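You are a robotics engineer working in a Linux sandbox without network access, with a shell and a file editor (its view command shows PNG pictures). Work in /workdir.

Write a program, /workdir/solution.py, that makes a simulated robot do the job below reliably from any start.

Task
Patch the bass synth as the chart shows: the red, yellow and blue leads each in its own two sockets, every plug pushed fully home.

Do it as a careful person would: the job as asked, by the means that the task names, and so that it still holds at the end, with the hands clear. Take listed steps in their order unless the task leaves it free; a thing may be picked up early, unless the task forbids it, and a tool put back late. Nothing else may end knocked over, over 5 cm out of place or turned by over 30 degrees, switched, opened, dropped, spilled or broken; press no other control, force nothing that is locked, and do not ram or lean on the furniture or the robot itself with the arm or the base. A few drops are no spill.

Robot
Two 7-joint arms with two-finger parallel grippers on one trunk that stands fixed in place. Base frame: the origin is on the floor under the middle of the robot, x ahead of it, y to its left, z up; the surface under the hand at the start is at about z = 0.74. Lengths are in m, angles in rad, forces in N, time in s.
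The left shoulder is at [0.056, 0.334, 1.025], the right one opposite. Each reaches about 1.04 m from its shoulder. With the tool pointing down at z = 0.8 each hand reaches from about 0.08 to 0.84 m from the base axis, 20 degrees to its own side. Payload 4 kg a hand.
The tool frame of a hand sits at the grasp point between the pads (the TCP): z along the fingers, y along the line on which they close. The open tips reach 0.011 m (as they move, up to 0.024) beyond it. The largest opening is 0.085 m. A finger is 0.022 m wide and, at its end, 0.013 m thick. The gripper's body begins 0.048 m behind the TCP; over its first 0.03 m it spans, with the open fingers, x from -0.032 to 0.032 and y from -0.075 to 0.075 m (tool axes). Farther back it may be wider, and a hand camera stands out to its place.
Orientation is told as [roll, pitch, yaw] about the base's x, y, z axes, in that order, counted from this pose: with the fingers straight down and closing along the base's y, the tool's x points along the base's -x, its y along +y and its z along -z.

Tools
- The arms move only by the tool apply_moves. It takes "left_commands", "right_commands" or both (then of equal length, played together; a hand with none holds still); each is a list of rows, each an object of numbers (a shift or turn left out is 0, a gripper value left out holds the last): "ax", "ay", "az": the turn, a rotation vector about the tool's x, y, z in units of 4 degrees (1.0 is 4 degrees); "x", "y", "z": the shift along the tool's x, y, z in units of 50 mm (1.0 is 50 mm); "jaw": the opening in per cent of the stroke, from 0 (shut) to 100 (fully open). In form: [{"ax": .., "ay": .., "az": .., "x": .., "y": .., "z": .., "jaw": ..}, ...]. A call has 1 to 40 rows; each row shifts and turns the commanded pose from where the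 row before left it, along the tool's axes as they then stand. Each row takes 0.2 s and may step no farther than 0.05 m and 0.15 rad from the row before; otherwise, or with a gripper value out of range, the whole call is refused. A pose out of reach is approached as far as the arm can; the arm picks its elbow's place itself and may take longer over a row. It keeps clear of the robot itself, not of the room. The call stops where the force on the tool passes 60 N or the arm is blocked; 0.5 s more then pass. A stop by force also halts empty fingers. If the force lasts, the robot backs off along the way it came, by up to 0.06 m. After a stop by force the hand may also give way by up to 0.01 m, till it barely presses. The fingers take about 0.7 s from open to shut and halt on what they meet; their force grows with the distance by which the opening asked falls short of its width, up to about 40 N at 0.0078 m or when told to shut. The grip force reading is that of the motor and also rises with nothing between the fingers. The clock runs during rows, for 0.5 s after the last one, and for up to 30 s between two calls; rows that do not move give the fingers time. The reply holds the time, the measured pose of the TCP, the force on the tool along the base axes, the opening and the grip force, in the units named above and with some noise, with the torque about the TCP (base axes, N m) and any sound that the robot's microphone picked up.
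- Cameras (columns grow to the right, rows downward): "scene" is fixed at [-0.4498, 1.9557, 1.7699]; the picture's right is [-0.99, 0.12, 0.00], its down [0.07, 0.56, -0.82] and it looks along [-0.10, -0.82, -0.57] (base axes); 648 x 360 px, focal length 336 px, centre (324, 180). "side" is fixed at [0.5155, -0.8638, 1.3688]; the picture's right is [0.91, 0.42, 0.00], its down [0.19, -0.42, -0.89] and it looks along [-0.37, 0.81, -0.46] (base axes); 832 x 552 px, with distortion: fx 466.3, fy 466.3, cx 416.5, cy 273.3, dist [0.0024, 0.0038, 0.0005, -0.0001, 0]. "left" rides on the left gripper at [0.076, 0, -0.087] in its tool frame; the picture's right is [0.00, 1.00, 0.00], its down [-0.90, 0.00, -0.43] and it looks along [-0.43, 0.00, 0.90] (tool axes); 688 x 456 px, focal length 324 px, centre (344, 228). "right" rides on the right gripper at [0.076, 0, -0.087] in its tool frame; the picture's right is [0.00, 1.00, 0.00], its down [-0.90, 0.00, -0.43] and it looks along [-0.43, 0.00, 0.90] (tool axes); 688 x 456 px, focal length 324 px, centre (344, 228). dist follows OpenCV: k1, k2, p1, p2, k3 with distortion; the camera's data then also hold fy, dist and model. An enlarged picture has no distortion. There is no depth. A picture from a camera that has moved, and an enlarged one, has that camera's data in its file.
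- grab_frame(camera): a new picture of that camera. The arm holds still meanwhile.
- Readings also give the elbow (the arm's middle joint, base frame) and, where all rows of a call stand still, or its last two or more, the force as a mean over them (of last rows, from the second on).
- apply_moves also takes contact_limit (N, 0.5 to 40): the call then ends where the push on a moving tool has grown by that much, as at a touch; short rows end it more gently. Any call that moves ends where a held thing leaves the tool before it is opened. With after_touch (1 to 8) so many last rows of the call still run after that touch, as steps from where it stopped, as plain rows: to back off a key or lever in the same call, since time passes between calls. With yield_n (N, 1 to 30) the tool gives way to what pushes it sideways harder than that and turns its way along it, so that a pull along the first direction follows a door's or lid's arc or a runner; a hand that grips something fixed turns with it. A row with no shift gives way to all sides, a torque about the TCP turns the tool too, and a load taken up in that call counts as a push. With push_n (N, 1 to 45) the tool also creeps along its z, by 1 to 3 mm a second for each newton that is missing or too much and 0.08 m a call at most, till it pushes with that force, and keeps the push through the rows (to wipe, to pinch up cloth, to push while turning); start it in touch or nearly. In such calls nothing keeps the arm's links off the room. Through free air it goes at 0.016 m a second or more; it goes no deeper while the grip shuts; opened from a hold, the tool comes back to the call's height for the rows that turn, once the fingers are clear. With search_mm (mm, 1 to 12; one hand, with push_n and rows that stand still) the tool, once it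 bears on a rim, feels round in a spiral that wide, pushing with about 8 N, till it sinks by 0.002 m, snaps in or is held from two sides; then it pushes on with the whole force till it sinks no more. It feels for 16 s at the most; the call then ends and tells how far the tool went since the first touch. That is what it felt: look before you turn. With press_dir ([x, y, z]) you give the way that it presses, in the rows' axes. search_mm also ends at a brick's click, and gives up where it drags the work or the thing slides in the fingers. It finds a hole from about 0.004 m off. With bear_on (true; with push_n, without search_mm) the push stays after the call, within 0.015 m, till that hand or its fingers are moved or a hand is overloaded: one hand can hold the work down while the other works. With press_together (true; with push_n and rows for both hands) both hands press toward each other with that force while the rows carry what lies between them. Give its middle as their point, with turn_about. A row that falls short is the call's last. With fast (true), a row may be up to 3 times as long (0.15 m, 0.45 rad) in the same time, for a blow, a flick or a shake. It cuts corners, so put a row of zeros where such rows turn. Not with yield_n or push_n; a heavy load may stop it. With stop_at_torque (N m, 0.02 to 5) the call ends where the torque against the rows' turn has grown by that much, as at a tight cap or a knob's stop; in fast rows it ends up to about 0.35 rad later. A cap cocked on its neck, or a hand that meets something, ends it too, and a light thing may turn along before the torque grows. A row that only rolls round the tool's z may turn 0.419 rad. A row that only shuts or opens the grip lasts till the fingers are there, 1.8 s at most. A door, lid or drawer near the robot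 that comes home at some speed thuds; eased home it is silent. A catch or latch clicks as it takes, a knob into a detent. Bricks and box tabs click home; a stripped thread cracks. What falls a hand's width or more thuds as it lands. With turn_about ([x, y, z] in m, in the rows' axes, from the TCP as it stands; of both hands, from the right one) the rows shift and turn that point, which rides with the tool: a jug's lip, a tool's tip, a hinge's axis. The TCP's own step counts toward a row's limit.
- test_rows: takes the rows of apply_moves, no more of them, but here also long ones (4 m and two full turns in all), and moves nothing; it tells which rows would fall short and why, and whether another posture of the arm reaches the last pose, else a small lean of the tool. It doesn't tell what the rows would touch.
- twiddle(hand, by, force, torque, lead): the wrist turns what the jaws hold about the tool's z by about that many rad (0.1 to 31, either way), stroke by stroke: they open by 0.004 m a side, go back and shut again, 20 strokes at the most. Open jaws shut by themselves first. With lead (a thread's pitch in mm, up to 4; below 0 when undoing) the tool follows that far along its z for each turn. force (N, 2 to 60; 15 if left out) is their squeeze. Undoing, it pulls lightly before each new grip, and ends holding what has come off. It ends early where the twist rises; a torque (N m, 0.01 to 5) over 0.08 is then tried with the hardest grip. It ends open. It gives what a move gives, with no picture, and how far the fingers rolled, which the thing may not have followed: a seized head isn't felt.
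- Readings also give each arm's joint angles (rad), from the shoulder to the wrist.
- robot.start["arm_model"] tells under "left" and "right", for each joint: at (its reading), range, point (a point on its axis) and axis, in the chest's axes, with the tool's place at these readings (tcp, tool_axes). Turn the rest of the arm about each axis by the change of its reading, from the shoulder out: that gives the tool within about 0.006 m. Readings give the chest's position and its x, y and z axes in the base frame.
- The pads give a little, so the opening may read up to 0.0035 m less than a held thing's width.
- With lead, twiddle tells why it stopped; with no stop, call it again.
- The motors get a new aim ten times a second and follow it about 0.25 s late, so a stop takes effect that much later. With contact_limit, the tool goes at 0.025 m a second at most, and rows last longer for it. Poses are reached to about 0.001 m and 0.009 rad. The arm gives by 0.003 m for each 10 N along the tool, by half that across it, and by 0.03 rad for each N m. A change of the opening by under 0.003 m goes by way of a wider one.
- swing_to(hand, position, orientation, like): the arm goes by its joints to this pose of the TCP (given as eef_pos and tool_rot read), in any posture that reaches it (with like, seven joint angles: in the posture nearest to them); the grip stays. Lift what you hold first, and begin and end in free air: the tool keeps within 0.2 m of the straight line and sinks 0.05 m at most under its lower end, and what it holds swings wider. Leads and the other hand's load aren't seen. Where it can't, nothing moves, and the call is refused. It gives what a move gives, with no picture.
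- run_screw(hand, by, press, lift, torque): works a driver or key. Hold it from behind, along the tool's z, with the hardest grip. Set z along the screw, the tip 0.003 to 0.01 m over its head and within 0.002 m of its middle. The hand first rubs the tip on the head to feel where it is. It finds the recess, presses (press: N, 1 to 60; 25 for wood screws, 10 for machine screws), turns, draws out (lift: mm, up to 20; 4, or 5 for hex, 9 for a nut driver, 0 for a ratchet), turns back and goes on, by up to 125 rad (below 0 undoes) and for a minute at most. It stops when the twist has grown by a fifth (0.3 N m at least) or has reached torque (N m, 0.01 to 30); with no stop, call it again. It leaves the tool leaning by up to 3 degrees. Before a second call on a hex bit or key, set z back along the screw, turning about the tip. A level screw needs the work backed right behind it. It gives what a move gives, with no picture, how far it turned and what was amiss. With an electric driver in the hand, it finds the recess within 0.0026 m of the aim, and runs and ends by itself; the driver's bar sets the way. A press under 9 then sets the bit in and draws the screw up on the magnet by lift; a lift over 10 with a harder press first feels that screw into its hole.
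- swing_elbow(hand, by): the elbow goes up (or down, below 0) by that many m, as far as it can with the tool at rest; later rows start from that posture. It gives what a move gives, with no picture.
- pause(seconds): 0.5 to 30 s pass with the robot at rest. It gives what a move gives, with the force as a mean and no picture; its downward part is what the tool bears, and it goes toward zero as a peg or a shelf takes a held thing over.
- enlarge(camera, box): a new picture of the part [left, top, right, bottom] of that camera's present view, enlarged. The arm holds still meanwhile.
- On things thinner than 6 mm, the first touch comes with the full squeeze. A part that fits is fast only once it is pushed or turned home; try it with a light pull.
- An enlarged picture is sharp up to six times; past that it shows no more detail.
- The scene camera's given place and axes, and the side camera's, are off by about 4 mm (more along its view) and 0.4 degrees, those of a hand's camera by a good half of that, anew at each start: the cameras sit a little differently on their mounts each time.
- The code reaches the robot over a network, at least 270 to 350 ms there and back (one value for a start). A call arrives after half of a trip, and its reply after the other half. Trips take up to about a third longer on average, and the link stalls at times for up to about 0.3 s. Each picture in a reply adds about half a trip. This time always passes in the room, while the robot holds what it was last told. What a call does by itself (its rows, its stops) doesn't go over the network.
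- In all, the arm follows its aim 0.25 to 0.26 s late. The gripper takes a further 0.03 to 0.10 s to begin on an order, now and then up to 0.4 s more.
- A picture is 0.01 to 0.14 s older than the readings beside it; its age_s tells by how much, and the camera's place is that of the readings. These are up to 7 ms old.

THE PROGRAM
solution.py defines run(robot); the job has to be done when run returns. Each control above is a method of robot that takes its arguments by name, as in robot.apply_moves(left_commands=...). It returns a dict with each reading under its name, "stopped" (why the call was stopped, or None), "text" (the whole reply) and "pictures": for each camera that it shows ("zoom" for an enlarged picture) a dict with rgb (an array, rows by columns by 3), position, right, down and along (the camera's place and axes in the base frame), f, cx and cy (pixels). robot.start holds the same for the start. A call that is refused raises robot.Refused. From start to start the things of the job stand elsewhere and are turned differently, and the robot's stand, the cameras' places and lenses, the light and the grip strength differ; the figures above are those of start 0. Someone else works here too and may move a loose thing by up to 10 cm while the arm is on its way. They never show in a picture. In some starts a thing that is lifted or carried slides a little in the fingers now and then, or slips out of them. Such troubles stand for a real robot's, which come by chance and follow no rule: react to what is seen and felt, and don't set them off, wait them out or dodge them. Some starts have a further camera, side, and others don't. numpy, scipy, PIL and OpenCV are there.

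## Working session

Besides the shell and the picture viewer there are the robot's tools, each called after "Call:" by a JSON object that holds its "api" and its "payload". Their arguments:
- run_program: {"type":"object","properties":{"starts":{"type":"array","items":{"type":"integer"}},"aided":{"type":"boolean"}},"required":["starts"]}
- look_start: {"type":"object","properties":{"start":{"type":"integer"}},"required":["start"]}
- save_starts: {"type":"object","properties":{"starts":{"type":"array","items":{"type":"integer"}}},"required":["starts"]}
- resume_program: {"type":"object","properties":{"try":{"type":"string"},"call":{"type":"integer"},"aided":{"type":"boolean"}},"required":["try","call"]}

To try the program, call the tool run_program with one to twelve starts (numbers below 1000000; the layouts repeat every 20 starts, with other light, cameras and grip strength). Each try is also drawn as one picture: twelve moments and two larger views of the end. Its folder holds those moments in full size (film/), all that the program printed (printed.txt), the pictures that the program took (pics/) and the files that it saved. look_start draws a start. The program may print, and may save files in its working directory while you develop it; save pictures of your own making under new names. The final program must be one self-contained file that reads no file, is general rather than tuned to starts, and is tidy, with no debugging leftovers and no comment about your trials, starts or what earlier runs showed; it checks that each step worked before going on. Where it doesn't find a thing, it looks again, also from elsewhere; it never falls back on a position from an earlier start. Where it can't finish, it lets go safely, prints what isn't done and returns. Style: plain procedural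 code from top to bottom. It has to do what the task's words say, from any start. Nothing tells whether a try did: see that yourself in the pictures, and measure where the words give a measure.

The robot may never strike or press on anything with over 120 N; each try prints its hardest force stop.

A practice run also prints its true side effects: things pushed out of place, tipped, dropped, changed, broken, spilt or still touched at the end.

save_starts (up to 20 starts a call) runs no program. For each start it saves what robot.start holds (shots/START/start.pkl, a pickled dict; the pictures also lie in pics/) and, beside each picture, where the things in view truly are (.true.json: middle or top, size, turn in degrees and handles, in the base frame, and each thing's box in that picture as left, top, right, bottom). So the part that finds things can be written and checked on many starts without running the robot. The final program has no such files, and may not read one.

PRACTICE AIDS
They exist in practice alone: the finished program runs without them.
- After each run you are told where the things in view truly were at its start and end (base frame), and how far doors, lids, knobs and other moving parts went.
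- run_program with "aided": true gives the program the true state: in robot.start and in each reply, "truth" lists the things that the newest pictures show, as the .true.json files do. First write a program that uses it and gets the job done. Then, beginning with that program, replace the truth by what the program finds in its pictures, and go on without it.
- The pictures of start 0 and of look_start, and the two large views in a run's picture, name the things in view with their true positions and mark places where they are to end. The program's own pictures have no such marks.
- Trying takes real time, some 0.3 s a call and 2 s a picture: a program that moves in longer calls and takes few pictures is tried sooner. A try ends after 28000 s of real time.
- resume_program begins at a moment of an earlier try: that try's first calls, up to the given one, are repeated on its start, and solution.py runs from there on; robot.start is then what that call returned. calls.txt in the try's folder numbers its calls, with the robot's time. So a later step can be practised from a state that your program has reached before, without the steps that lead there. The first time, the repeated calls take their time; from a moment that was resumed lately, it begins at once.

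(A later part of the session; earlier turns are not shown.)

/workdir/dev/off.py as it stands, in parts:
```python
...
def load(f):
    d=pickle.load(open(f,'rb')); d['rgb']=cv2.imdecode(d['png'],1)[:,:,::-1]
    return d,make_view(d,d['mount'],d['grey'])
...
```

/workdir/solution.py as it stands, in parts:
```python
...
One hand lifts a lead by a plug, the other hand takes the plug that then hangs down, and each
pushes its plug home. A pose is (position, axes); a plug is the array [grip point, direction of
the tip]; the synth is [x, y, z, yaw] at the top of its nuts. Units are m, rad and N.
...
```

View /tmp/v/end.png

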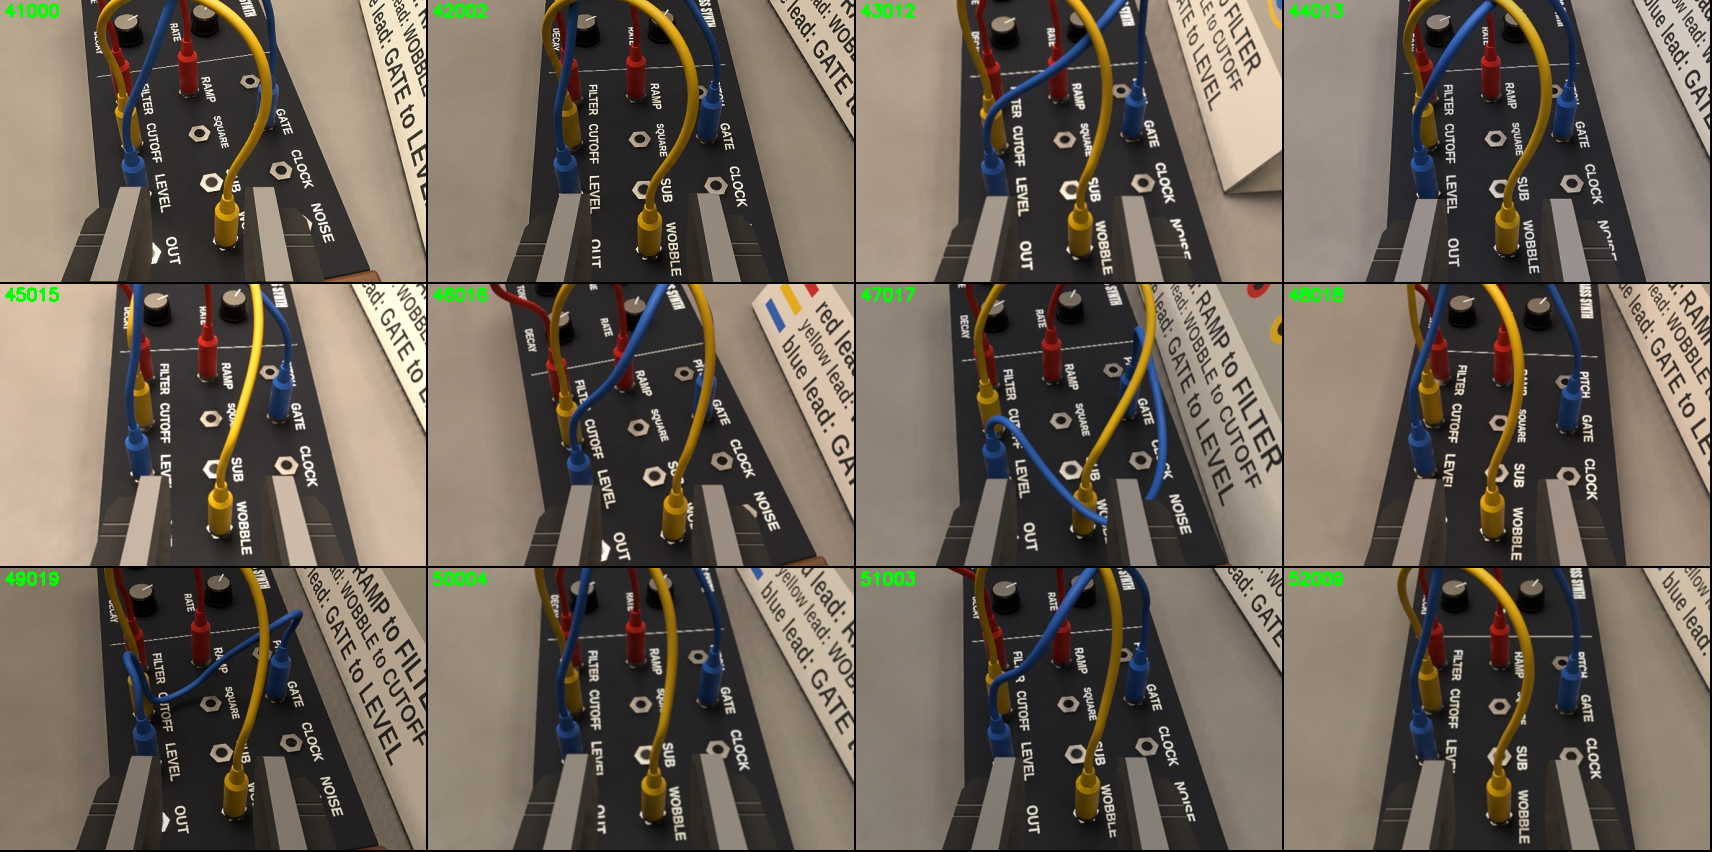

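Call:
{"api": "run_program", "payload": {"starts": [53001,54005,55006,56007,57008,58010,59011,60014]}}

```text
start 53001: the program ran to its end; ended at 752 s after 336 calls; force stops 0; side effects: none; picture: runs/040_start53001/film.png
truly, at the start (base frame, m): patch lead middle [0.278, -0.031, 0.743]; patch plug middle [0.268, 0.145, 0.747], turned 3.0 degrees; patch plug middle [0.289, -0.206, 0.747], turned 3.0 degrees; patch lead middle [0.33, 0.001, 0.743]; patch plug middle [0.332, 0.177, 0.747], turned -1.0 degrees; patch plug middle [0.329, -0.175, 0.747], turned -1.0 degrees; patch lead middle [0.41, -0.031, 0.743]; patch plug middle [0.418, 0.145, 0.747], turned -3.0 degrees; patch plug middle [0.402, -0.207, 0.747], turned -3.0 degrees; diffuser block middle [0.506, -0.375, 0.78], turned -93.0 degrees; bass synth tone knob middle [0.529, 0.167, 0.805], turned to 200.0 degrees (shut 0.0, open 300.0); bass synth decay knob middle [0.519, 0.106, 0.805], turned to 120.0 degrees (shut 0.0, open 300.0); diffuser block middle [0.434, -0.377, 0.78], turned -92.0 degrees; diffuser block middle [0.578, -0.38, 0.78], turned -94.0 degrees; bass synth tune knob middle [0.59, 0.157, 0.805], turned to 150.0 degrees (shut 0.0, open 300.0); diffuser block middle [0.362, -0.376, 0.78], turned -92.0 degrees
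truly, at the end (base frame, m): patch lead middle [0.51, 0.018, 0.905]; patch plug middle [0.545, 0.033, 0.807], turned 91.0 degrees; patch plug middle [0.5, 0.04, 0.807], turned -25.0 degrees; patch lead middle [0.52, -0.051, 0.906]; patch plug middle [0.493, -0.001, 0.807], turned 85.0 degrees; patch plug middle [0.526, -0.089, 0.807], turned 71.0 degrees; patch lead middle [0.539, -0.051, 0.899]; patch plug middle [0.584, -0.015, 0.807], turned 90.0 degrees; patch plug middle [0.487, -0.041, 0.807], turned 64.0 degrees; diffuser block middle [0.434, -0.377, 0.78], turned -92.0 degrees; diffuser block middle [0.362, -0.376, 0.78], turned -92.0 degrees; diffuser block middle [0.506, -0.375, 0.78], turned -93.0 degrees; diffuser block middle [0.29, -0.377, 0.78], turned -86.0 degrees; diffuser block middle [0.434, -0.46, 0.755], turned -93.0 degrees; diffuser block middle [0.578, -0.38, 0.78], turned -94.0 degrees; diffuser block middle [0.362, -0.456, 0.755], turned -90.0 degrees
truly, parts that move: bass synth tone knob turns from 0 (shut) to 300 (open) degrees: 200 at the start, 200 to 200 on the way, 200 at the end; bass synth decay knob turns from 0 (shut) to 300 (open) degrees: 120 at the start, 120 to 120 on the way, 120 at the end; bass synth tune knob turns from 0 (shut) to 300 (open) degrees: 150 at the start, 150 to 150 on the way, 150 at the end; bass synth rate knob turns from 0 (shut) to 300 (open) degrees: 90 at the start, 90 to 90 on the way, 90 at the end
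blue lead: a plug has to be gripped afresh
All three leads are patched.

start 54005: the program ran to its end; ended at 716 s after 329 calls; force stops 0; side effects: none; picture: runs/040_start54005/film.png
truly, at the start (base frame, m): patch lead middle [0.36, -0.071, 0.743]; patch plug middle [0.358, 0.105, 0.747], turned 1.0 degrees; patch plug middle [0.363, -0.247, 0.747], turned 1.0 degrees; patch lead middle [0.503, 0.055, 0.743]; patch plug middle [0.496, 0.231, 0.747], turned 2.0 degrees; patch plug middle [0.51, -0.121, 0.747], turned 2.0 degrees; patch lead middle [0.448, 0.015, 0.743]; patch plug middle [0.446, 0.191, 0.747], turned 1.0 degrees; patch plug middle [0.451, -0.161, 0.747], turned 1.0 degrees; bass synth tone knob middle [0.584, 0.109, 0.805], turned to 200.0 degrees (shut 0.0, open 300.0); bass synth decay knob middle [0.583, 0.047, 0.805], turned to 120.0 degrees (shut 0.0, open 300.0); diffuser block middle [0.484, -0.427, 0.78], turned -92.0 degrees; diffuser block middle [0.556, -0.425, 0.78], turned -93.0 degrees; diffuser block middle [0.412, -0.426, 0.78], turned -92.0 degrees; bass synth tune knob middle [0.646, 0.107, 0.805], turned to 150.0 degrees (shut 0.0, open 300.0); bass synth rate knob middle [0.645, 0.045, 0.805], turned to 90.0 degrees (shut 0.0, open 300.0)
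truly, at the end (base frame, m): patch lead middle [0.586, -0.041, 0.905]; patch plug middle [0.618, -0.022, 0.807], turned 103.0 degrees; patch plug middle [0.572, -0.021, 0.807], turned -10.0 degrees; patch lead middle [0.6, -0.111, 0.907]; patch plug middle [0.572, -0.062, 0.807], turned 102.0 degrees; patch plug middle [0.616, -0.145, 0.807], turned 66.0 degrees; patch lead middle [0.616, -0.1, 0.905]; patch plug middle [0.664, -0.064, 0.807], turned 105.0 degrees; patch plug middle [0.571, -0.103, 0.807], turned 63.0 degrees; diffuser block middle [0.412, -0.426, 0.78], turned -92.0 degrees; diffuser block middle [0.484, -0.427, 0.78], turned -92.0 degrees; diffuser block middle [0.34, -0.427, 0.78], turned -86.0 degrees; diffuser block middle [0.556, -0.425, 0.78], turned -93.0 degrees; demo tin middle [0.445, 0.44, 0.748], turned -90.0 degrees; harmonica box middle [0.36, 0.44, 0.751], turned -93.0 degrees; strap lock box middle [0.535, 0.44, 0.749], turned -86.0 degrees
truly, parts that move: bass synth tone knob turns from 0 (shut) to 300 (open) degrees: 200 at the start, 200 to 200 on the way, 200 at the end; bass synth decay knob turns from 0 (shut) to 300 (open) degrees: 120 at the start, 120 to 120 on the way, 120 at the end; bass synth tune knob turns from 0 (shut) to 300 (open) degrees: 150 at the start, 150 to 150 on the way, 150 at the end; bass synth rate knob turns from 0 (shut) to 300 (open) degrees: 90 at the start, 90 to 90 on the way, 90 at the end
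All three leads are patched.

start 55006: the program ran to its end; ended at 722 s after 340 calls; force stops 0; side effects: none; picture: runs/040_start55006/film.png
truly, at the start (base frame, m): patch lead middle [0.333, -0.035, 0.743]; patch plug middle [0.344, 0.141, 0.747], turned -3.0 degrees; patch plug middle [0.323, -0.21, 0.747], turned -3.0 degrees; patch lead middle [0.405, -0.062, 0.743]; patch plug middle [0.413, 0.113, 0.747], turned -3.0 degrees; patch plug middle [0.397, -0.238, 0.747], turned -3.0 degrees; patch lead middle [0.476, 0.001, 0.743]; patch plug middle [0.475, 0.177, 0.747], turned 0.0 degrees; patch plug middle [0.477, -0.174, 0.747], turned 0.0 degrees; bass synth tone knob middle [0.548, 0.112, 0.805], turned to 200.0 degrees (shut 0.0, open 300.0); bass synth tune knob middle [0.61, 0.115, 0.805], turned to 150.0 degrees (shut 0.0, open 300.0); bass synth decay knob middle [0.551, 0.05, 0.805], turned to 120.0 degrees (shut 0.0, open 300.0); bass synth rate knob middle [0.612, 0.053, 0.805], turned to 90.0 degrees (shut 0.0, open 300.0); diffuser block middle [0.412, -0.426, 0.78], turned -92.0 degrees; diffuser block middle [0.484, -0.427, 0.78], turned -92.0 degrees; diffuser block middle [0.34, -0.427, 0.78], turned -86.0 degrees
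truly, at the end (base frame, m): patch lead middle [0.567, -0.025, 0.909]; patch plug middle [0.59, -0.016, 0.807], turned 89.0 degrees; patch plug middle [0.544, -0.018, 0.807], turned 11.0 degrees; patch lead middle [0.577, -0.093, 0.908]; patch plug middle [0.546, -0.059, 0.807], turned 96.0 degrees; patch plug middle [0.596, -0.139, 0.807], turned 73.0 degrees; patch lead middle [0.589, -0.081, 0.907]; patch plug middle [0.638, -0.055, 0.807], turned 102.0 degrees; patch plug middle [0.548, -0.1, 0.807], turned 68.0 degrees; diffuser block middle [0.412, -0.426, 0.78], turned -92.0 degrees; diffuser block middle [0.484, -0.427, 0.78], turned -92.0 degrees; diffuser block middle [0.34, -0.427, 0.78], turned -86.0 degrees; diffuser block middle [0.556, -0.425, 0.78], turned -93.0 degrees; demo tin middle [0.445, 0.44, 0.748], turned -90.0 degrees; harmonica box middle [0.36, 0.44, 0.751], turned -93.0 degrees; diffuser block middle [0.412, -0.505, 0.755], turned -90.0 degrees
truly, parts that move: bass synth tone knob turns from 0 (shut) to 300 (open) degrees: 200 at the start, 200 to 200 on the way, 200 at the end; bass synth tune knob turns from 0 (shut) to 300 (open) degrees: 150 at the start, 150 to 150 on the way, 150 at the end; bass synth decay knob turns from 0 (shut) to 300 (open) degrees: 120 at the start, 120 to 120 on the way, 120 at the end; bass synth rate knob turns from 0 (shut) to 300 (open) degrees: 90 at the start, 90 to 90 on the way, 90 at the end
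blue lead: a plug has to be gripped afresh
All three leads are patched.

start 56007: the program ran to its end; ended at 676 s after 316 calls; force stops 0; side effects: none; picture: runs/040_start56007/film.png
truly, at the start (base frame, m): patch lead middle [0.399, 0.006, 0.743]; patch plug middle [0.375, 0.18, 0.747], turned -172.0 degrees; patch plug middle [0.422, -0.169, 0.747], turned 8.0 degrees; patch lead middle [0.414, 0.096, 0.745]; patch plug middle [0.444, 0.269, 0.746], turned 169.0 degrees; patch plug middle [0.38, -0.076, 0.747], turned -8.0 degrees; patch lead middle [0.488, 0.065, 0.743]; patch plug middle [0.482, 0.241, 0.747], turned 2.0 degrees; patch plug middle [0.494, -0.111, 0.747], turned 2.0 degrees; diffuser block middle [0.462, -0.326, 0.78], turned -92.0 degrees; diffuser block middle [0.534, -0.327, 0.78], turned -92.0 degrees; bass synth tone knob middle [0.63, 0.172, 0.805], turned to 200.0 degrees (shut 0.0, open 300.0); diffuser block middle [0.39, -0.327, 0.78], turned -86.0 degrees; diffuser block middle [0.606, -0.325, 0.78], turned -93.0 degrees; bass synth decay knob middle [0.618, 0.111, 0.805], turned to 120.0 degrees (shut 0.0, open 300.0); bass synth tune knob middle [0.691, 0.16, 0.805], turned to 150.0 degrees (shut 0.0, open 300.0)
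truly, at the end (base frame, m): patch lead middle [0.608, 0.023, 0.905]; patch plug middle [0.641, 0.037, 0.807], turned 103.0 degrees; patch plug middle [0.596, 0.046, 0.807], turned -19.0 degrees; patch lead middle [0.608, -0.05, 0.907]; patch plug middle [0.588, 0.006, 0.807], turned 120.0 degrees; patch plug middle [0.617, -0.084, 0.807], turned 54.0 degrees; patch lead middle [0.626, -0.039, 0.905]; patch plug middle [0.678, -0.012, 0.807], turned 105.0 degrees; patch plug middle [0.579, -0.035, 0.807], turned 64.0 degrees; diffuser block middle [0.39, -0.327, 0.78], turned -86.0 degrees; diffuser block middle [0.462, -0.326, 0.78], turned -92.0 degrees; diffuser block middle [0.534, -0.327, 0.78], turned -92.0 degrees; diffuser block middle [0.39, -0.407, 0.755], turned -91.0 degrees; diffuser block middle [0.462, -0.405, 0.755], turned -90.0 degrees; diffuser block middle [0.534, -0.41, 0.755], turned -93.0 degrees; diffuser block middle [0.606, -0.325, 0.78], turned -93.0 degrees
truly, parts that move: bass synth tone knob turns from 0 (shut) to 300 (open) degrees: 200 at the start, 200 to 200 on the way, 200 at the end; bass synth decay knob turns from 0 (shut) to 300 (open) degrees: 120 at the start, 120 to 120 on the way, 120 at the end; bass synth tune knob turns from 0 (shut) to 300 (open) degrees: 150 at the start, 150 to 150 on the way, 150 at the end; bass synth rate knob turns from 0 (shut) to 300 (open) degrees: 90 at the start, 90 to 90 on the way, 90 at the end
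All three leads are patched.

start 57008: the program ran to its end; ended at 752 s after 336 calls; force stops 0; side effects: none; picture: runs/040_start57008/film.png
truly, at the start (base frame, m): patch lead middle [0.294, 0.021, 0.743]; patch plug middle [0.282, 0.196, 0.747], turned 4.0 degrees; patch plug middle [0.306, -0.155, 0.747], turned 4.0 degrees; patch lead middle [0.359, -0.036, 0.743]; patch plug middle [0.353, 0.14, 0.747], turned 2.0 degrees; patch plug middle [0.365, -0.211, 0.747], turned 2.0 degrees; patch lead middle [0.427, 0.021, 0.743]; patch plug middle [0.426, 0.197, 0.747], turned 0.0 degrees; patch plug middle [0.427, -0.155, 0.747], turned 0.0 degrees; bass synth tune knob middle [0.552, 0.132, 0.805], turned to 150.0 degrees (shut 0.0, open 300.0); bass synth tone knob middle [0.49, 0.129, 0.805], turned to 200.0 degrees (shut 0.0, open 300.0); bass synth rate knob middle [0.555, 0.07, 0.805], turned to 90.0 degrees (shut 0.0, open 300.0); bass synth decay knob middle [0.493, 0.067, 0.805], turned to 120.0 degrees (shut 0.0, open 300.0); bass synth middle [0.536, 0.003, 0.769], turned -87.0 degrees; patch chart middle [0.797, -0.013, 0.873], turned -90.0 degrees; diffuser block middle [0.434, -0.377, 0.78], turned -92.0 degrees
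truly, at the end (base frame, m): patch lead middle [0.502, -0.02, 0.905]; patch plug middle [0.534, 0.001, 0.807], turned 106.0 degrees; patch plug middle [0.487, -0.002, 0.807], turned -9.0 degrees; patch lead middle [0.521, -0.091, 0.906]; patch plug middle [0.49, -0.042, 0.807], turned 108.0 degrees; patch plug middle [0.54, -0.122, 0.807], turned 56.0 degrees; patch lead middle [0.533, -0.057, 0.908]; patch plug middle [0.582, -0.037, 0.807], turned 102.0 degrees; patch plug middle [0.492, -0.084, 0.807], turned 68.0 degrees; diffuser block middle [0.434, -0.377, 0.78], turned -92.0 degrees; diffuser block middle [0.362, -0.376, 0.78], turned -92.0 degrees; diffuser block middle [0.506, -0.375, 0.78], turned -93.0 degrees; diffuser block middle [0.29, -0.377, 0.78], turned -86.0 degrees; diffuser block middle [0.434, -0.46, 0.755], turned -93.0 degrees; diffuser block middle [0.362, -0.456, 0.755], turned -90.0 degrees; diffuser block middle [0.578, -0.38, 0.78], turned -94.0 degrees
truly, parts that move: bass synth tune knob turns from 0 (shut) to 300 (open) degrees: 150 at the start, 150 to 150 on the way, 150 at the end; bass synth tone knob turns from 0 (shut) to 300 (open) degrees: 200 at the start, 200 to 200 on the way, 200 at the end; bass synth rate knob turns from 0 (shut) to 300 (open) degrees: 90 at the start, 90 to 90 on the way, 90 at the end; bass synth decay knob turns from 0 (shut) to 300 (open) degrees: 120 at the start, 120 to 120 on the way, 120 at the end
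blue lead: a plug has to be gripped afresh
All three leads are patched.

start 58010: the program ran to its end; ended at 665 s after 314 calls; force stops 0; side effects: none; picture: runs/040_start58010/film.png
truly, at the start (base frame, m): patch lead middle [0.388, 0.09, 0.743]; patch plug middle [0.417, 0.263, 0.747], turned -9.0 degrees; patch plug middle [0.359, -0.084, 0.747], turned -9.0 degrees; patch lead middle [0.451, -0.01, 0.743]; patch plug middle [0.462, 0.166, 0.747], turned -4.0 degrees; patch plug middle [0.44, -0.185, 0.747], turned -4.0 degrees; patch lead middle [0.487, 0.003, 0.743]; patch plug middle [0.5, 0.179, 0.747], turned -4.0 degrees; patch plug middle [0.474, -0.172, 0.747], turned -4.0 degrees; bass synth tone knob middle [0.591, 0.164, 0.805], turned to 200.0 degrees (shut 0.0, open 300.0); bass synth decay knob middle [0.599, 0.102, 0.805], turned to 120.0 degrees (shut 0.0, open 300.0); bass synth tune knob middle [0.653, 0.172, 0.805], turned to 150.0 degrees (shut 0.0, open 300.0); bass synth rate knob middle [0.661, 0.11, 0.805], turned to 90.0 degrees (shut 0.0, open 300.0); diffuser block middle [0.534, -0.377, 0.78], turned -92.0 degrees; diffuser block middle [0.462, -0.376, 0.78], turned -92.0 degrees; diffuser block middle [0.606, -0.375, 0.78], turned -93.0 degrees
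truly, at the end (base frame, m): patch lead middle [0.614, 0.017, 0.905]; patch plug middle [0.645, 0.039, 0.807], turned 104.0 degrees; patch plug middle [0.599, 0.034, 0.807], turned -1.0 degrees; patch lead middle [0.64, -0.053, 0.906]; patch plug middle [0.604, -0.007, 0.807], turned 109.0 degrees; patch plug middle [0.661, -0.083, 0.807], turned 65.0 degrees; patch lead middle [0.651, -0.017, 0.908]; patch plug middle [0.696, 0.005, 0.807], turned 93.0 degrees; patch plug middle [0.61, -0.048, 0.807], turned 76.0 degrees; diffuser block middle [0.39, -0.377, 0.78], turned -86.0 degrees; diffuser block middle [0.462, -0.376, 0.78], turned -92.0 degrees; diffuser block middle [0.534, -0.377, 0.78], turned -92.0 degrees; diffuser block middle [0.39, -0.458, 0.755], turned -91.0 degrees; diffuser block middle [0.462, -0.456, 0.755], turned -90.0 degrees; harmonica box middle [0.41, 0.49, 0.751], turned -93.0 degrees; diffuser block middle [0.606, -0.375, 0.78], turned -93.0 degrees
truly, parts that move: bass synth tone knob turns from 0 (shut) to 300 (open) degrees: 200 at the start, 200 to 200 on the way, 200 at the end; bass synth decay knob turns from 0 (shut) to 300 (open) degrees: 120 at the start, 120 to 120 on the way, 120 at the end; bass synth tune knob turns from 0 (shut) to 300 (open) degrees: 150 at the start, 150 to 150 on the way, 150 at the end; bass synth rate knob turns from 0 (shut) to 300 (open) degrees: 90 at the start, 90 to 90 on the way, 90 at the end
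All three leads are patched.

start 59011: the program ran to its end; ended at 684 s after 323 calls; force stops 0; side effects: none; picture: runs/040_start59011/film.png
truly, at the start (base frame, m): patch lead middle [0.302, 0.051, 0.743]; patch plug middle [0.322, 0.226, 0.747], turned -7.0 degrees; patch plug middle [0.282, -0.124, 0.747], turned -7.0 degrees; patch lead middle [0.365, -0.039, 0.743]; patch plug middle [0.358, 0.137, 0.747], turned 2.0 degrees; patch plug middle [0.371, -0.215, 0.747], turned 2.0 degrees; patch lead middle [0.42, -0.025, 0.743]; patch plug middle [0.401, 0.15, 0.747], turned 6.0 degrees; patch plug middle [0.438, -0.2, 0.747], turned 6.0 degrees; bass synth tone knob middle [0.541, 0.115, 0.805], turned to 200.0 degrees (shut 0.0, open 300.0); diffuser block middle [0.506, -0.375, 0.78], turned -93.0 degrees; diffuser block middle [0.578, -0.38, 0.78], turned -94.0 degrees; bass synth tune knob middle [0.603, 0.108, 0.805], turned to 150.0 degrees (shut 0.0, open 300.0); bass synth decay knob middle [0.534, 0.054, 0.805], turned to 120.0 degrees (shut 0.0, open 300.0); diffuser block middle [0.434, -0.377, 0.78], turned -92.0 degrees; bass synth rate knob middle [0.596, 0.047, 0.805], turned to 90.0 degrees (shut 0.0, open 300.0)
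truly, at the end (base frame, m): patch lead middle [0.536, -0.024, 0.909]; patch plug middle [0.563, -0.018, 0.807], turned 93.0 degrees; patch plug middle [0.517, -0.013, 0.807], turned -7.0 degrees; patch lead middle [0.536, -0.106, 0.907]; patch plug middle [0.512, -0.053, 0.807], turned 102.0 degrees; patch plug middle [0.548, -0.14, 0.807], turned 65.0 degrees; patch lead middle [0.554, -0.096, 0.905]; patch plug middle [0.604, -0.064, 0.807], turned 124.0 degrees; patch plug middle [0.508, -0.094, 0.807], turned 53.0 degrees; diffuser block middle [0.434, -0.377, 0.78], turned -92.0 degrees; diffuser block middle [0.362, -0.376, 0.78], turned -92.0 degrees; diffuser block middle [0.506, -0.375, 0.78], turned -93.0 degrees; diffuser block middle [0.29, -0.377, 0.78], turned -86.0 degrees; diffuser block middle [0.434, -0.46, 0.755], turned -93.0 degrees; diffuser block middle [0.578, -0.38, 0.78], turned -94.0 degrees; diffuser block middle [0.362, -0.456, 0.755], turned -90.0 degrees
truly, parts that move: bass synth tone knob turns from 0 (shut) to 300 (open) degrees: 200 at the start, 200 to 200 on the way, 200 at the end; bass synth tune knob turns from 0 (shut) to 300 (open) degrees: 150 at the start, 150 to 150 on the way, 150 at the end; bass synth decay knob turns from 0 (shut) to 300 (open) degrees: 120 at the start, 120 to 120 on the way, 120 at the end; bass synth rate knob turns from 0 (shut) to 300 (open) degrees: 90 at the start, 90 to 90 on the way, 90 at the end
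All three leads are patched.

start 60014: the program ran to its end; ended at 670 s after 320 calls; force stops 0; side effects: none; picture: runs/040_start60014/film.png
truly, at the start (base frame, m): patch lead middle [0.362, 0.083, 0.744]; patch plug middle [0.374, 0.259, 0.747], turned -4.0 degrees; patch plug middle [0.341, -0.091, 0.747], turned 24.0 degrees; patch lead middle [0.359, -0.014, 0.744]; patch plug middle [0.38, 0.16, 0.747], turned -1.0 degrees; patch plug middle [0.338, -0.189, 0.747], turned 172.0 degrees; patch lead middle [0.461, -0.036, 0.743]; patch plug middle [0.491, 0.138, 0.747], turned -10.0 degrees; patch plug middle [0.43, -0.209, 0.747], turned -10.0 degrees; bass synth tone knob middle [0.58, 0.127, 0.805], turned to 200.0 degrees (shut 0.0, open 300.0); bass synth decay knob middle [0.584, 0.065, 0.805], turned to 120.0 degrees (shut 0.0, open 300.0); bass synth tune knob middle [0.642, 0.131, 0.805], turned to 150.0 degrees (shut 0.0, open 300.0); bass synth rate knob middle [0.645, 0.069, 0.805], turned to 90.0 degrees (shut 0.0, open 300.0); diffuser block middle [0.412, -0.376, 0.78], turned -92.0 degrees; diffuser block middle [0.34, -0.377, 0.78], turned -86.0 degrees; diffuser block middle [0.484, -0.377, 0.78], turned -92.0 degrees
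truly, at the end (base frame, m): patch lead middle [0.594, -0.022, 0.905]; patch plug middle [0.624, 0.0, 0.807], turned 121.0 degrees; patch plug middle [0.579, -0.003, 0.807], turned -16.0 degrees; patch lead middle [0.6, -0.054, 0.865]; patch plug middle [0.581, -0.044, 0.807], turned 90.0 degrees; patch plug middle [0.631, -0.123, 0.807], turned 89.0 degrees; patch lead middle [0.632, -0.046, 0.903]; patch plug middle [0.673, -0.038, 0.807], turned 90.0 degrees; patch plug middle [0.583, -0.085, 0.807], turned 89.0 degrees; diffuser block middle [0.412, -0.376, 0.78], turned -92.0 degrees; diffuser block middle [0.484, -0.377, 0.78], turned -92.0 degrees; diffuser block middle [0.34, -0.377, 0.78], turned -86.0 degrees; diffuser block middle [0.556, -0.375, 0.78], turned -93.0 degrees; diffuser block middle [0.412, -0.455, 0.755], turned -90.0 degrees; diffuser block middle [0.484, -0.46, 0.755], turned -93.0 degrees; diffuser block middle [0.34, -0.457, 0.755], turned -91.0 degrees
truly, parts that move: bass synth tone knob turns from 0 (shut) to 300 (open) degrees: 200 at the start, 200 to 200 on the way, 200 at the end; bass synth decay knob turns from 0 (shut) to 300 (open) degrees: 120 at the start, 120 to 120 on the way, 120 at the end; bass synth tune knob turns from 0 (shut) to 300 (open) degrees: 150 at the start, 150 to 150 on the way, 150 at the end; bass synth rate knob turns from 0 (shut) to 300 (open) degrees: 90 at the start, 90 to 90 on the way, 90 at the end
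All three leads are patched.
```

```bash
cd /workdir; python - <<'EOF'
import glob,cv2,json,numpy as np
ims=[]
for r in sorted(glob.glob('runs/040_start*')):
    fs=sorted(glob.glob(r+'/pics/*_zoom.png'))[-4:]
    pick=[f for f in fs if json.load(open(f[:-4]+'.json'))['along'][1]>0.5 and json.load(open(f[:-4]+'.json'))['position'][2]>1.03]
    im=cv2.imread((pick or fs)[-1]); im=cv2.resize(im,None,fx=0.62,fy=0.62,interpolation=cv2.INTER_AREA)[:282,:426]
    cv2.putText(im,r[-5:],(4,16),0,0.55,(0,255,0),2); ims.append(cv2.copyMakeBorder(im,0,284-im.shape[0],0,428-im.shape[1],0))
cv2.imwrite('/tmp/v/end.png',np.vstack([np.hstack(ims[k:k+4]) for k in (0,4)]))
EOF
cat runs/039*/printed.txt runs/040*/printed.txt | sort | uniq -c; cmp solution.py runs/040_start60014/solution.py && echo same; grep -n '#' solution.py | grep -v '# ---' | cut -c1-150
```

```text
     20 All three leads are patched.
     13 blue lead: a plug has to be gripped afresh
same
23:# The synth: its sockets row by row from the back, in its own axes (x to the right, y to the back).
30:# The plug: its barrel's radius, and the distances of shank end, barrel and grip point from the tip.
33:STARTED = 0.014  # So deep in a socket, a plug stays there by itself.
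35:# Points on its edges: distance from the tip, radius, their angle round the axis as shares of the angles
36:# of the flank and of the shoulder, and whether the colour (0) or the light (1) falls off there.
42:BLEED = 0.17  # Blur carries a colour this share of a pixel beyond its edge.
45:# The hand: it holds a plug slantwise, so that its camera sees the tip between the fingers.
1357:        held={}, unfit=set(),  # The plug in each hand, in tool axes, and the hands that hold theirs badly.
1358:        seated={}, doubtful=set(),  # The colour in each socket, and the sockets whose plug may not be home.
1359:        mistaken=[], failed=[])  # The plugs' places and the ways to a socket that have not worked out.
```

View /tmp/v/end.png

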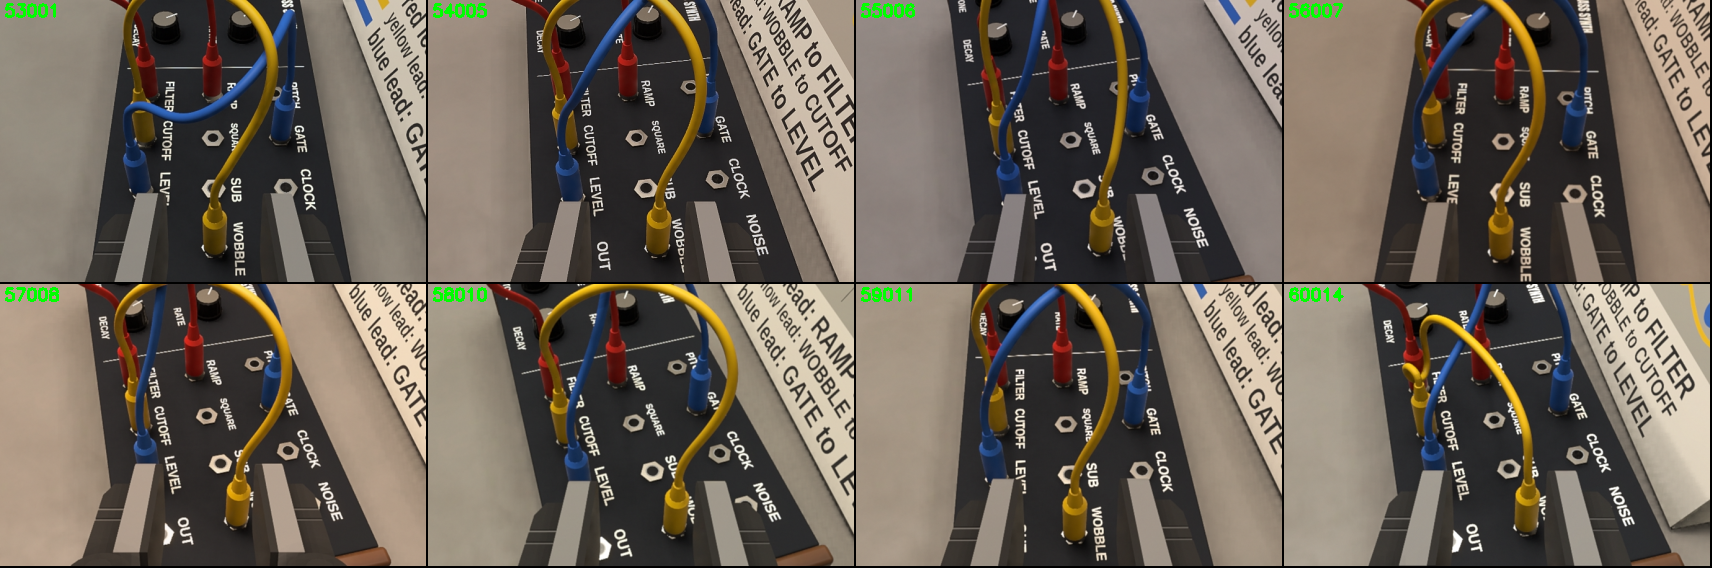

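```bash
cd /workdir; for n in $(ls runs | cut -c1-3 | sort -u); do r=$(ls -d runs/${n}_* | head -1); t=$(ls $r/pics 2>/dev/null | grep -c true); v=$(python - "$r" <<'EOF'
import sys,glob,pickle
f=sorted(glob.glob(sys.argv[1]+'/v*.pkl'))
try: print('truth' if pickle.load(open(f[0],'rb')).get('truth') else 'NO-TRUTH')
except Exception: print('-')
EOF
); echo $n $(ls -d runs/${n}_* | wc -l) $(basename $r) $v $(wc -l < $r/solution.py) "$(tail -1 $r/printed.txt | cut -c1-50)" $(head -1 $r/calls.txt | cut -c1-60); done; tail -n 2 runs/018*19/printed.txt
```

```text
002 1 002_start0 - 71 [{'name': 'patch lead', 'centre': [0.293, 0.153, 0 1 1.2 s apply_moves
003 1 003_start0 - 104 [([0.258, 0.326, 0.747], 11.0, 90), ([0.329, -0.01 1 1.4 s apply_moves
004 1 004_start0 - 87 [([0.258, 0.326, 0.747], 11.0, 90), ([0.414, 0.079 1 1.4 s apply_moves
005 1 005_start1 - 79 jaw right 35 0.03 0.1 1 1.8 s apply_moves
006 1 006_start19 - 102 KeyError: 'bass synth' 1 7.9 s swing_to
007 2 007_start14 - 102 KeyError: 'bass synth' 1 7.6 s swing_to
008 1 008_start0 - 96 go right [ 0.4138 -0.0895  0.847 ] err [ 0.6  0.2  1 9.3 s swing_to
009 1 009_start0 - 116  1 9.4 s swing_to
010 1 010_start0 - 108  1 1.4 s apply_moves
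011 1 011_start0 truth 1136 <run_path>.Setback: the yellow plug is not where i 1 2.9 s apply_moves
012 1 012_start0 truth 1151 <run_path>.Setback: the sockets are not where they 1 2.8 s apply_moves
013 1 013_start0 truth 1152 <run_path>.Setback: a pose was not reached 1 2.9 s apply_moves
014 2 014_start0 truth 1342 All three leads are patched. 1 2.8 s apply_moves
015 8 015_start1 truth 1344 ValueError: attempt to get argmax of an empty sequ 1 2.3 s apply_moves
016 12 016_start1 truth 1359 All three leads are patched. 1 2.2 s apply_moves
017 12 017_start12 truth 1462 All three leads are patched. 1 2.0 s apply_moves
018 12 018_start10203 - 1324 All three leads are patched. 1 2.5 s apply_moves
019 1 019_start8179 - 1443 [] 1 2.1 s apply_moves
020 1 020_start8179 - 1443 KeyError: 'yaw' 1 2.1 s apply_moves
021 1 021_start8179 - 1443 [9.0, 9.3, 9.7, 7.8, 6.0, 6.3, 7.0, 6.3, 4.0, 9.0] 1 2.1 s apply_moves
022 1 022_start8179 - 1442 [8.0, 1.5, 1.1, 0.2, 0.2, 0.3, 0.6, 0.9, 1.3, 1.0] 1 2.1 s apply_moves
023 4 023_start39 truth 1436 All three leads are patched. 1 2.2 s apply_moves
024 1 024_start8179 - 1464 [([0.541, 0.167, 1.17], 129, -88.0), ([0.519, 0.12 1 2.1 s apply_moves
025 1 025_start8179 - 1465 [([0.523, 0.139, 1.161], 161, -95.0), ([0.518, 0.1 1 2.1 s apply_moves
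026 8 026_start119 truth 1456 All three leads are patched. 1 2.2 s apply_moves
027 12 027_start159 truth 1507 All three leads are patched. 1 2.4 s apply_moves
028 9 028_start40 truth 1532 All three leads are patched. 1 2.5 s apply_moves
029 8 029_start40 truth 1535 All three leads are patched. 1 2.5 s apply_moves
030 12 030_start13019 - 1370 All three leads are patched. 1 1.8 s apply_moves
032 6 032_start0 truth 1494  1 2.8 s apply_moves
038 12 038_start15004 NO-TRUTH 1485 All three leads are patched. 1 1.8 s apply_moves
039 12 039_start41000 - 1382 All three leads are patched. 1 2.2 s apply_moves
040 8 040_start53001 - 1382 All three leads are patched. 1 2.2 s apply_movestail: cannot open 'runs/018*19/printed.txt' for reading: No such file or directory
```

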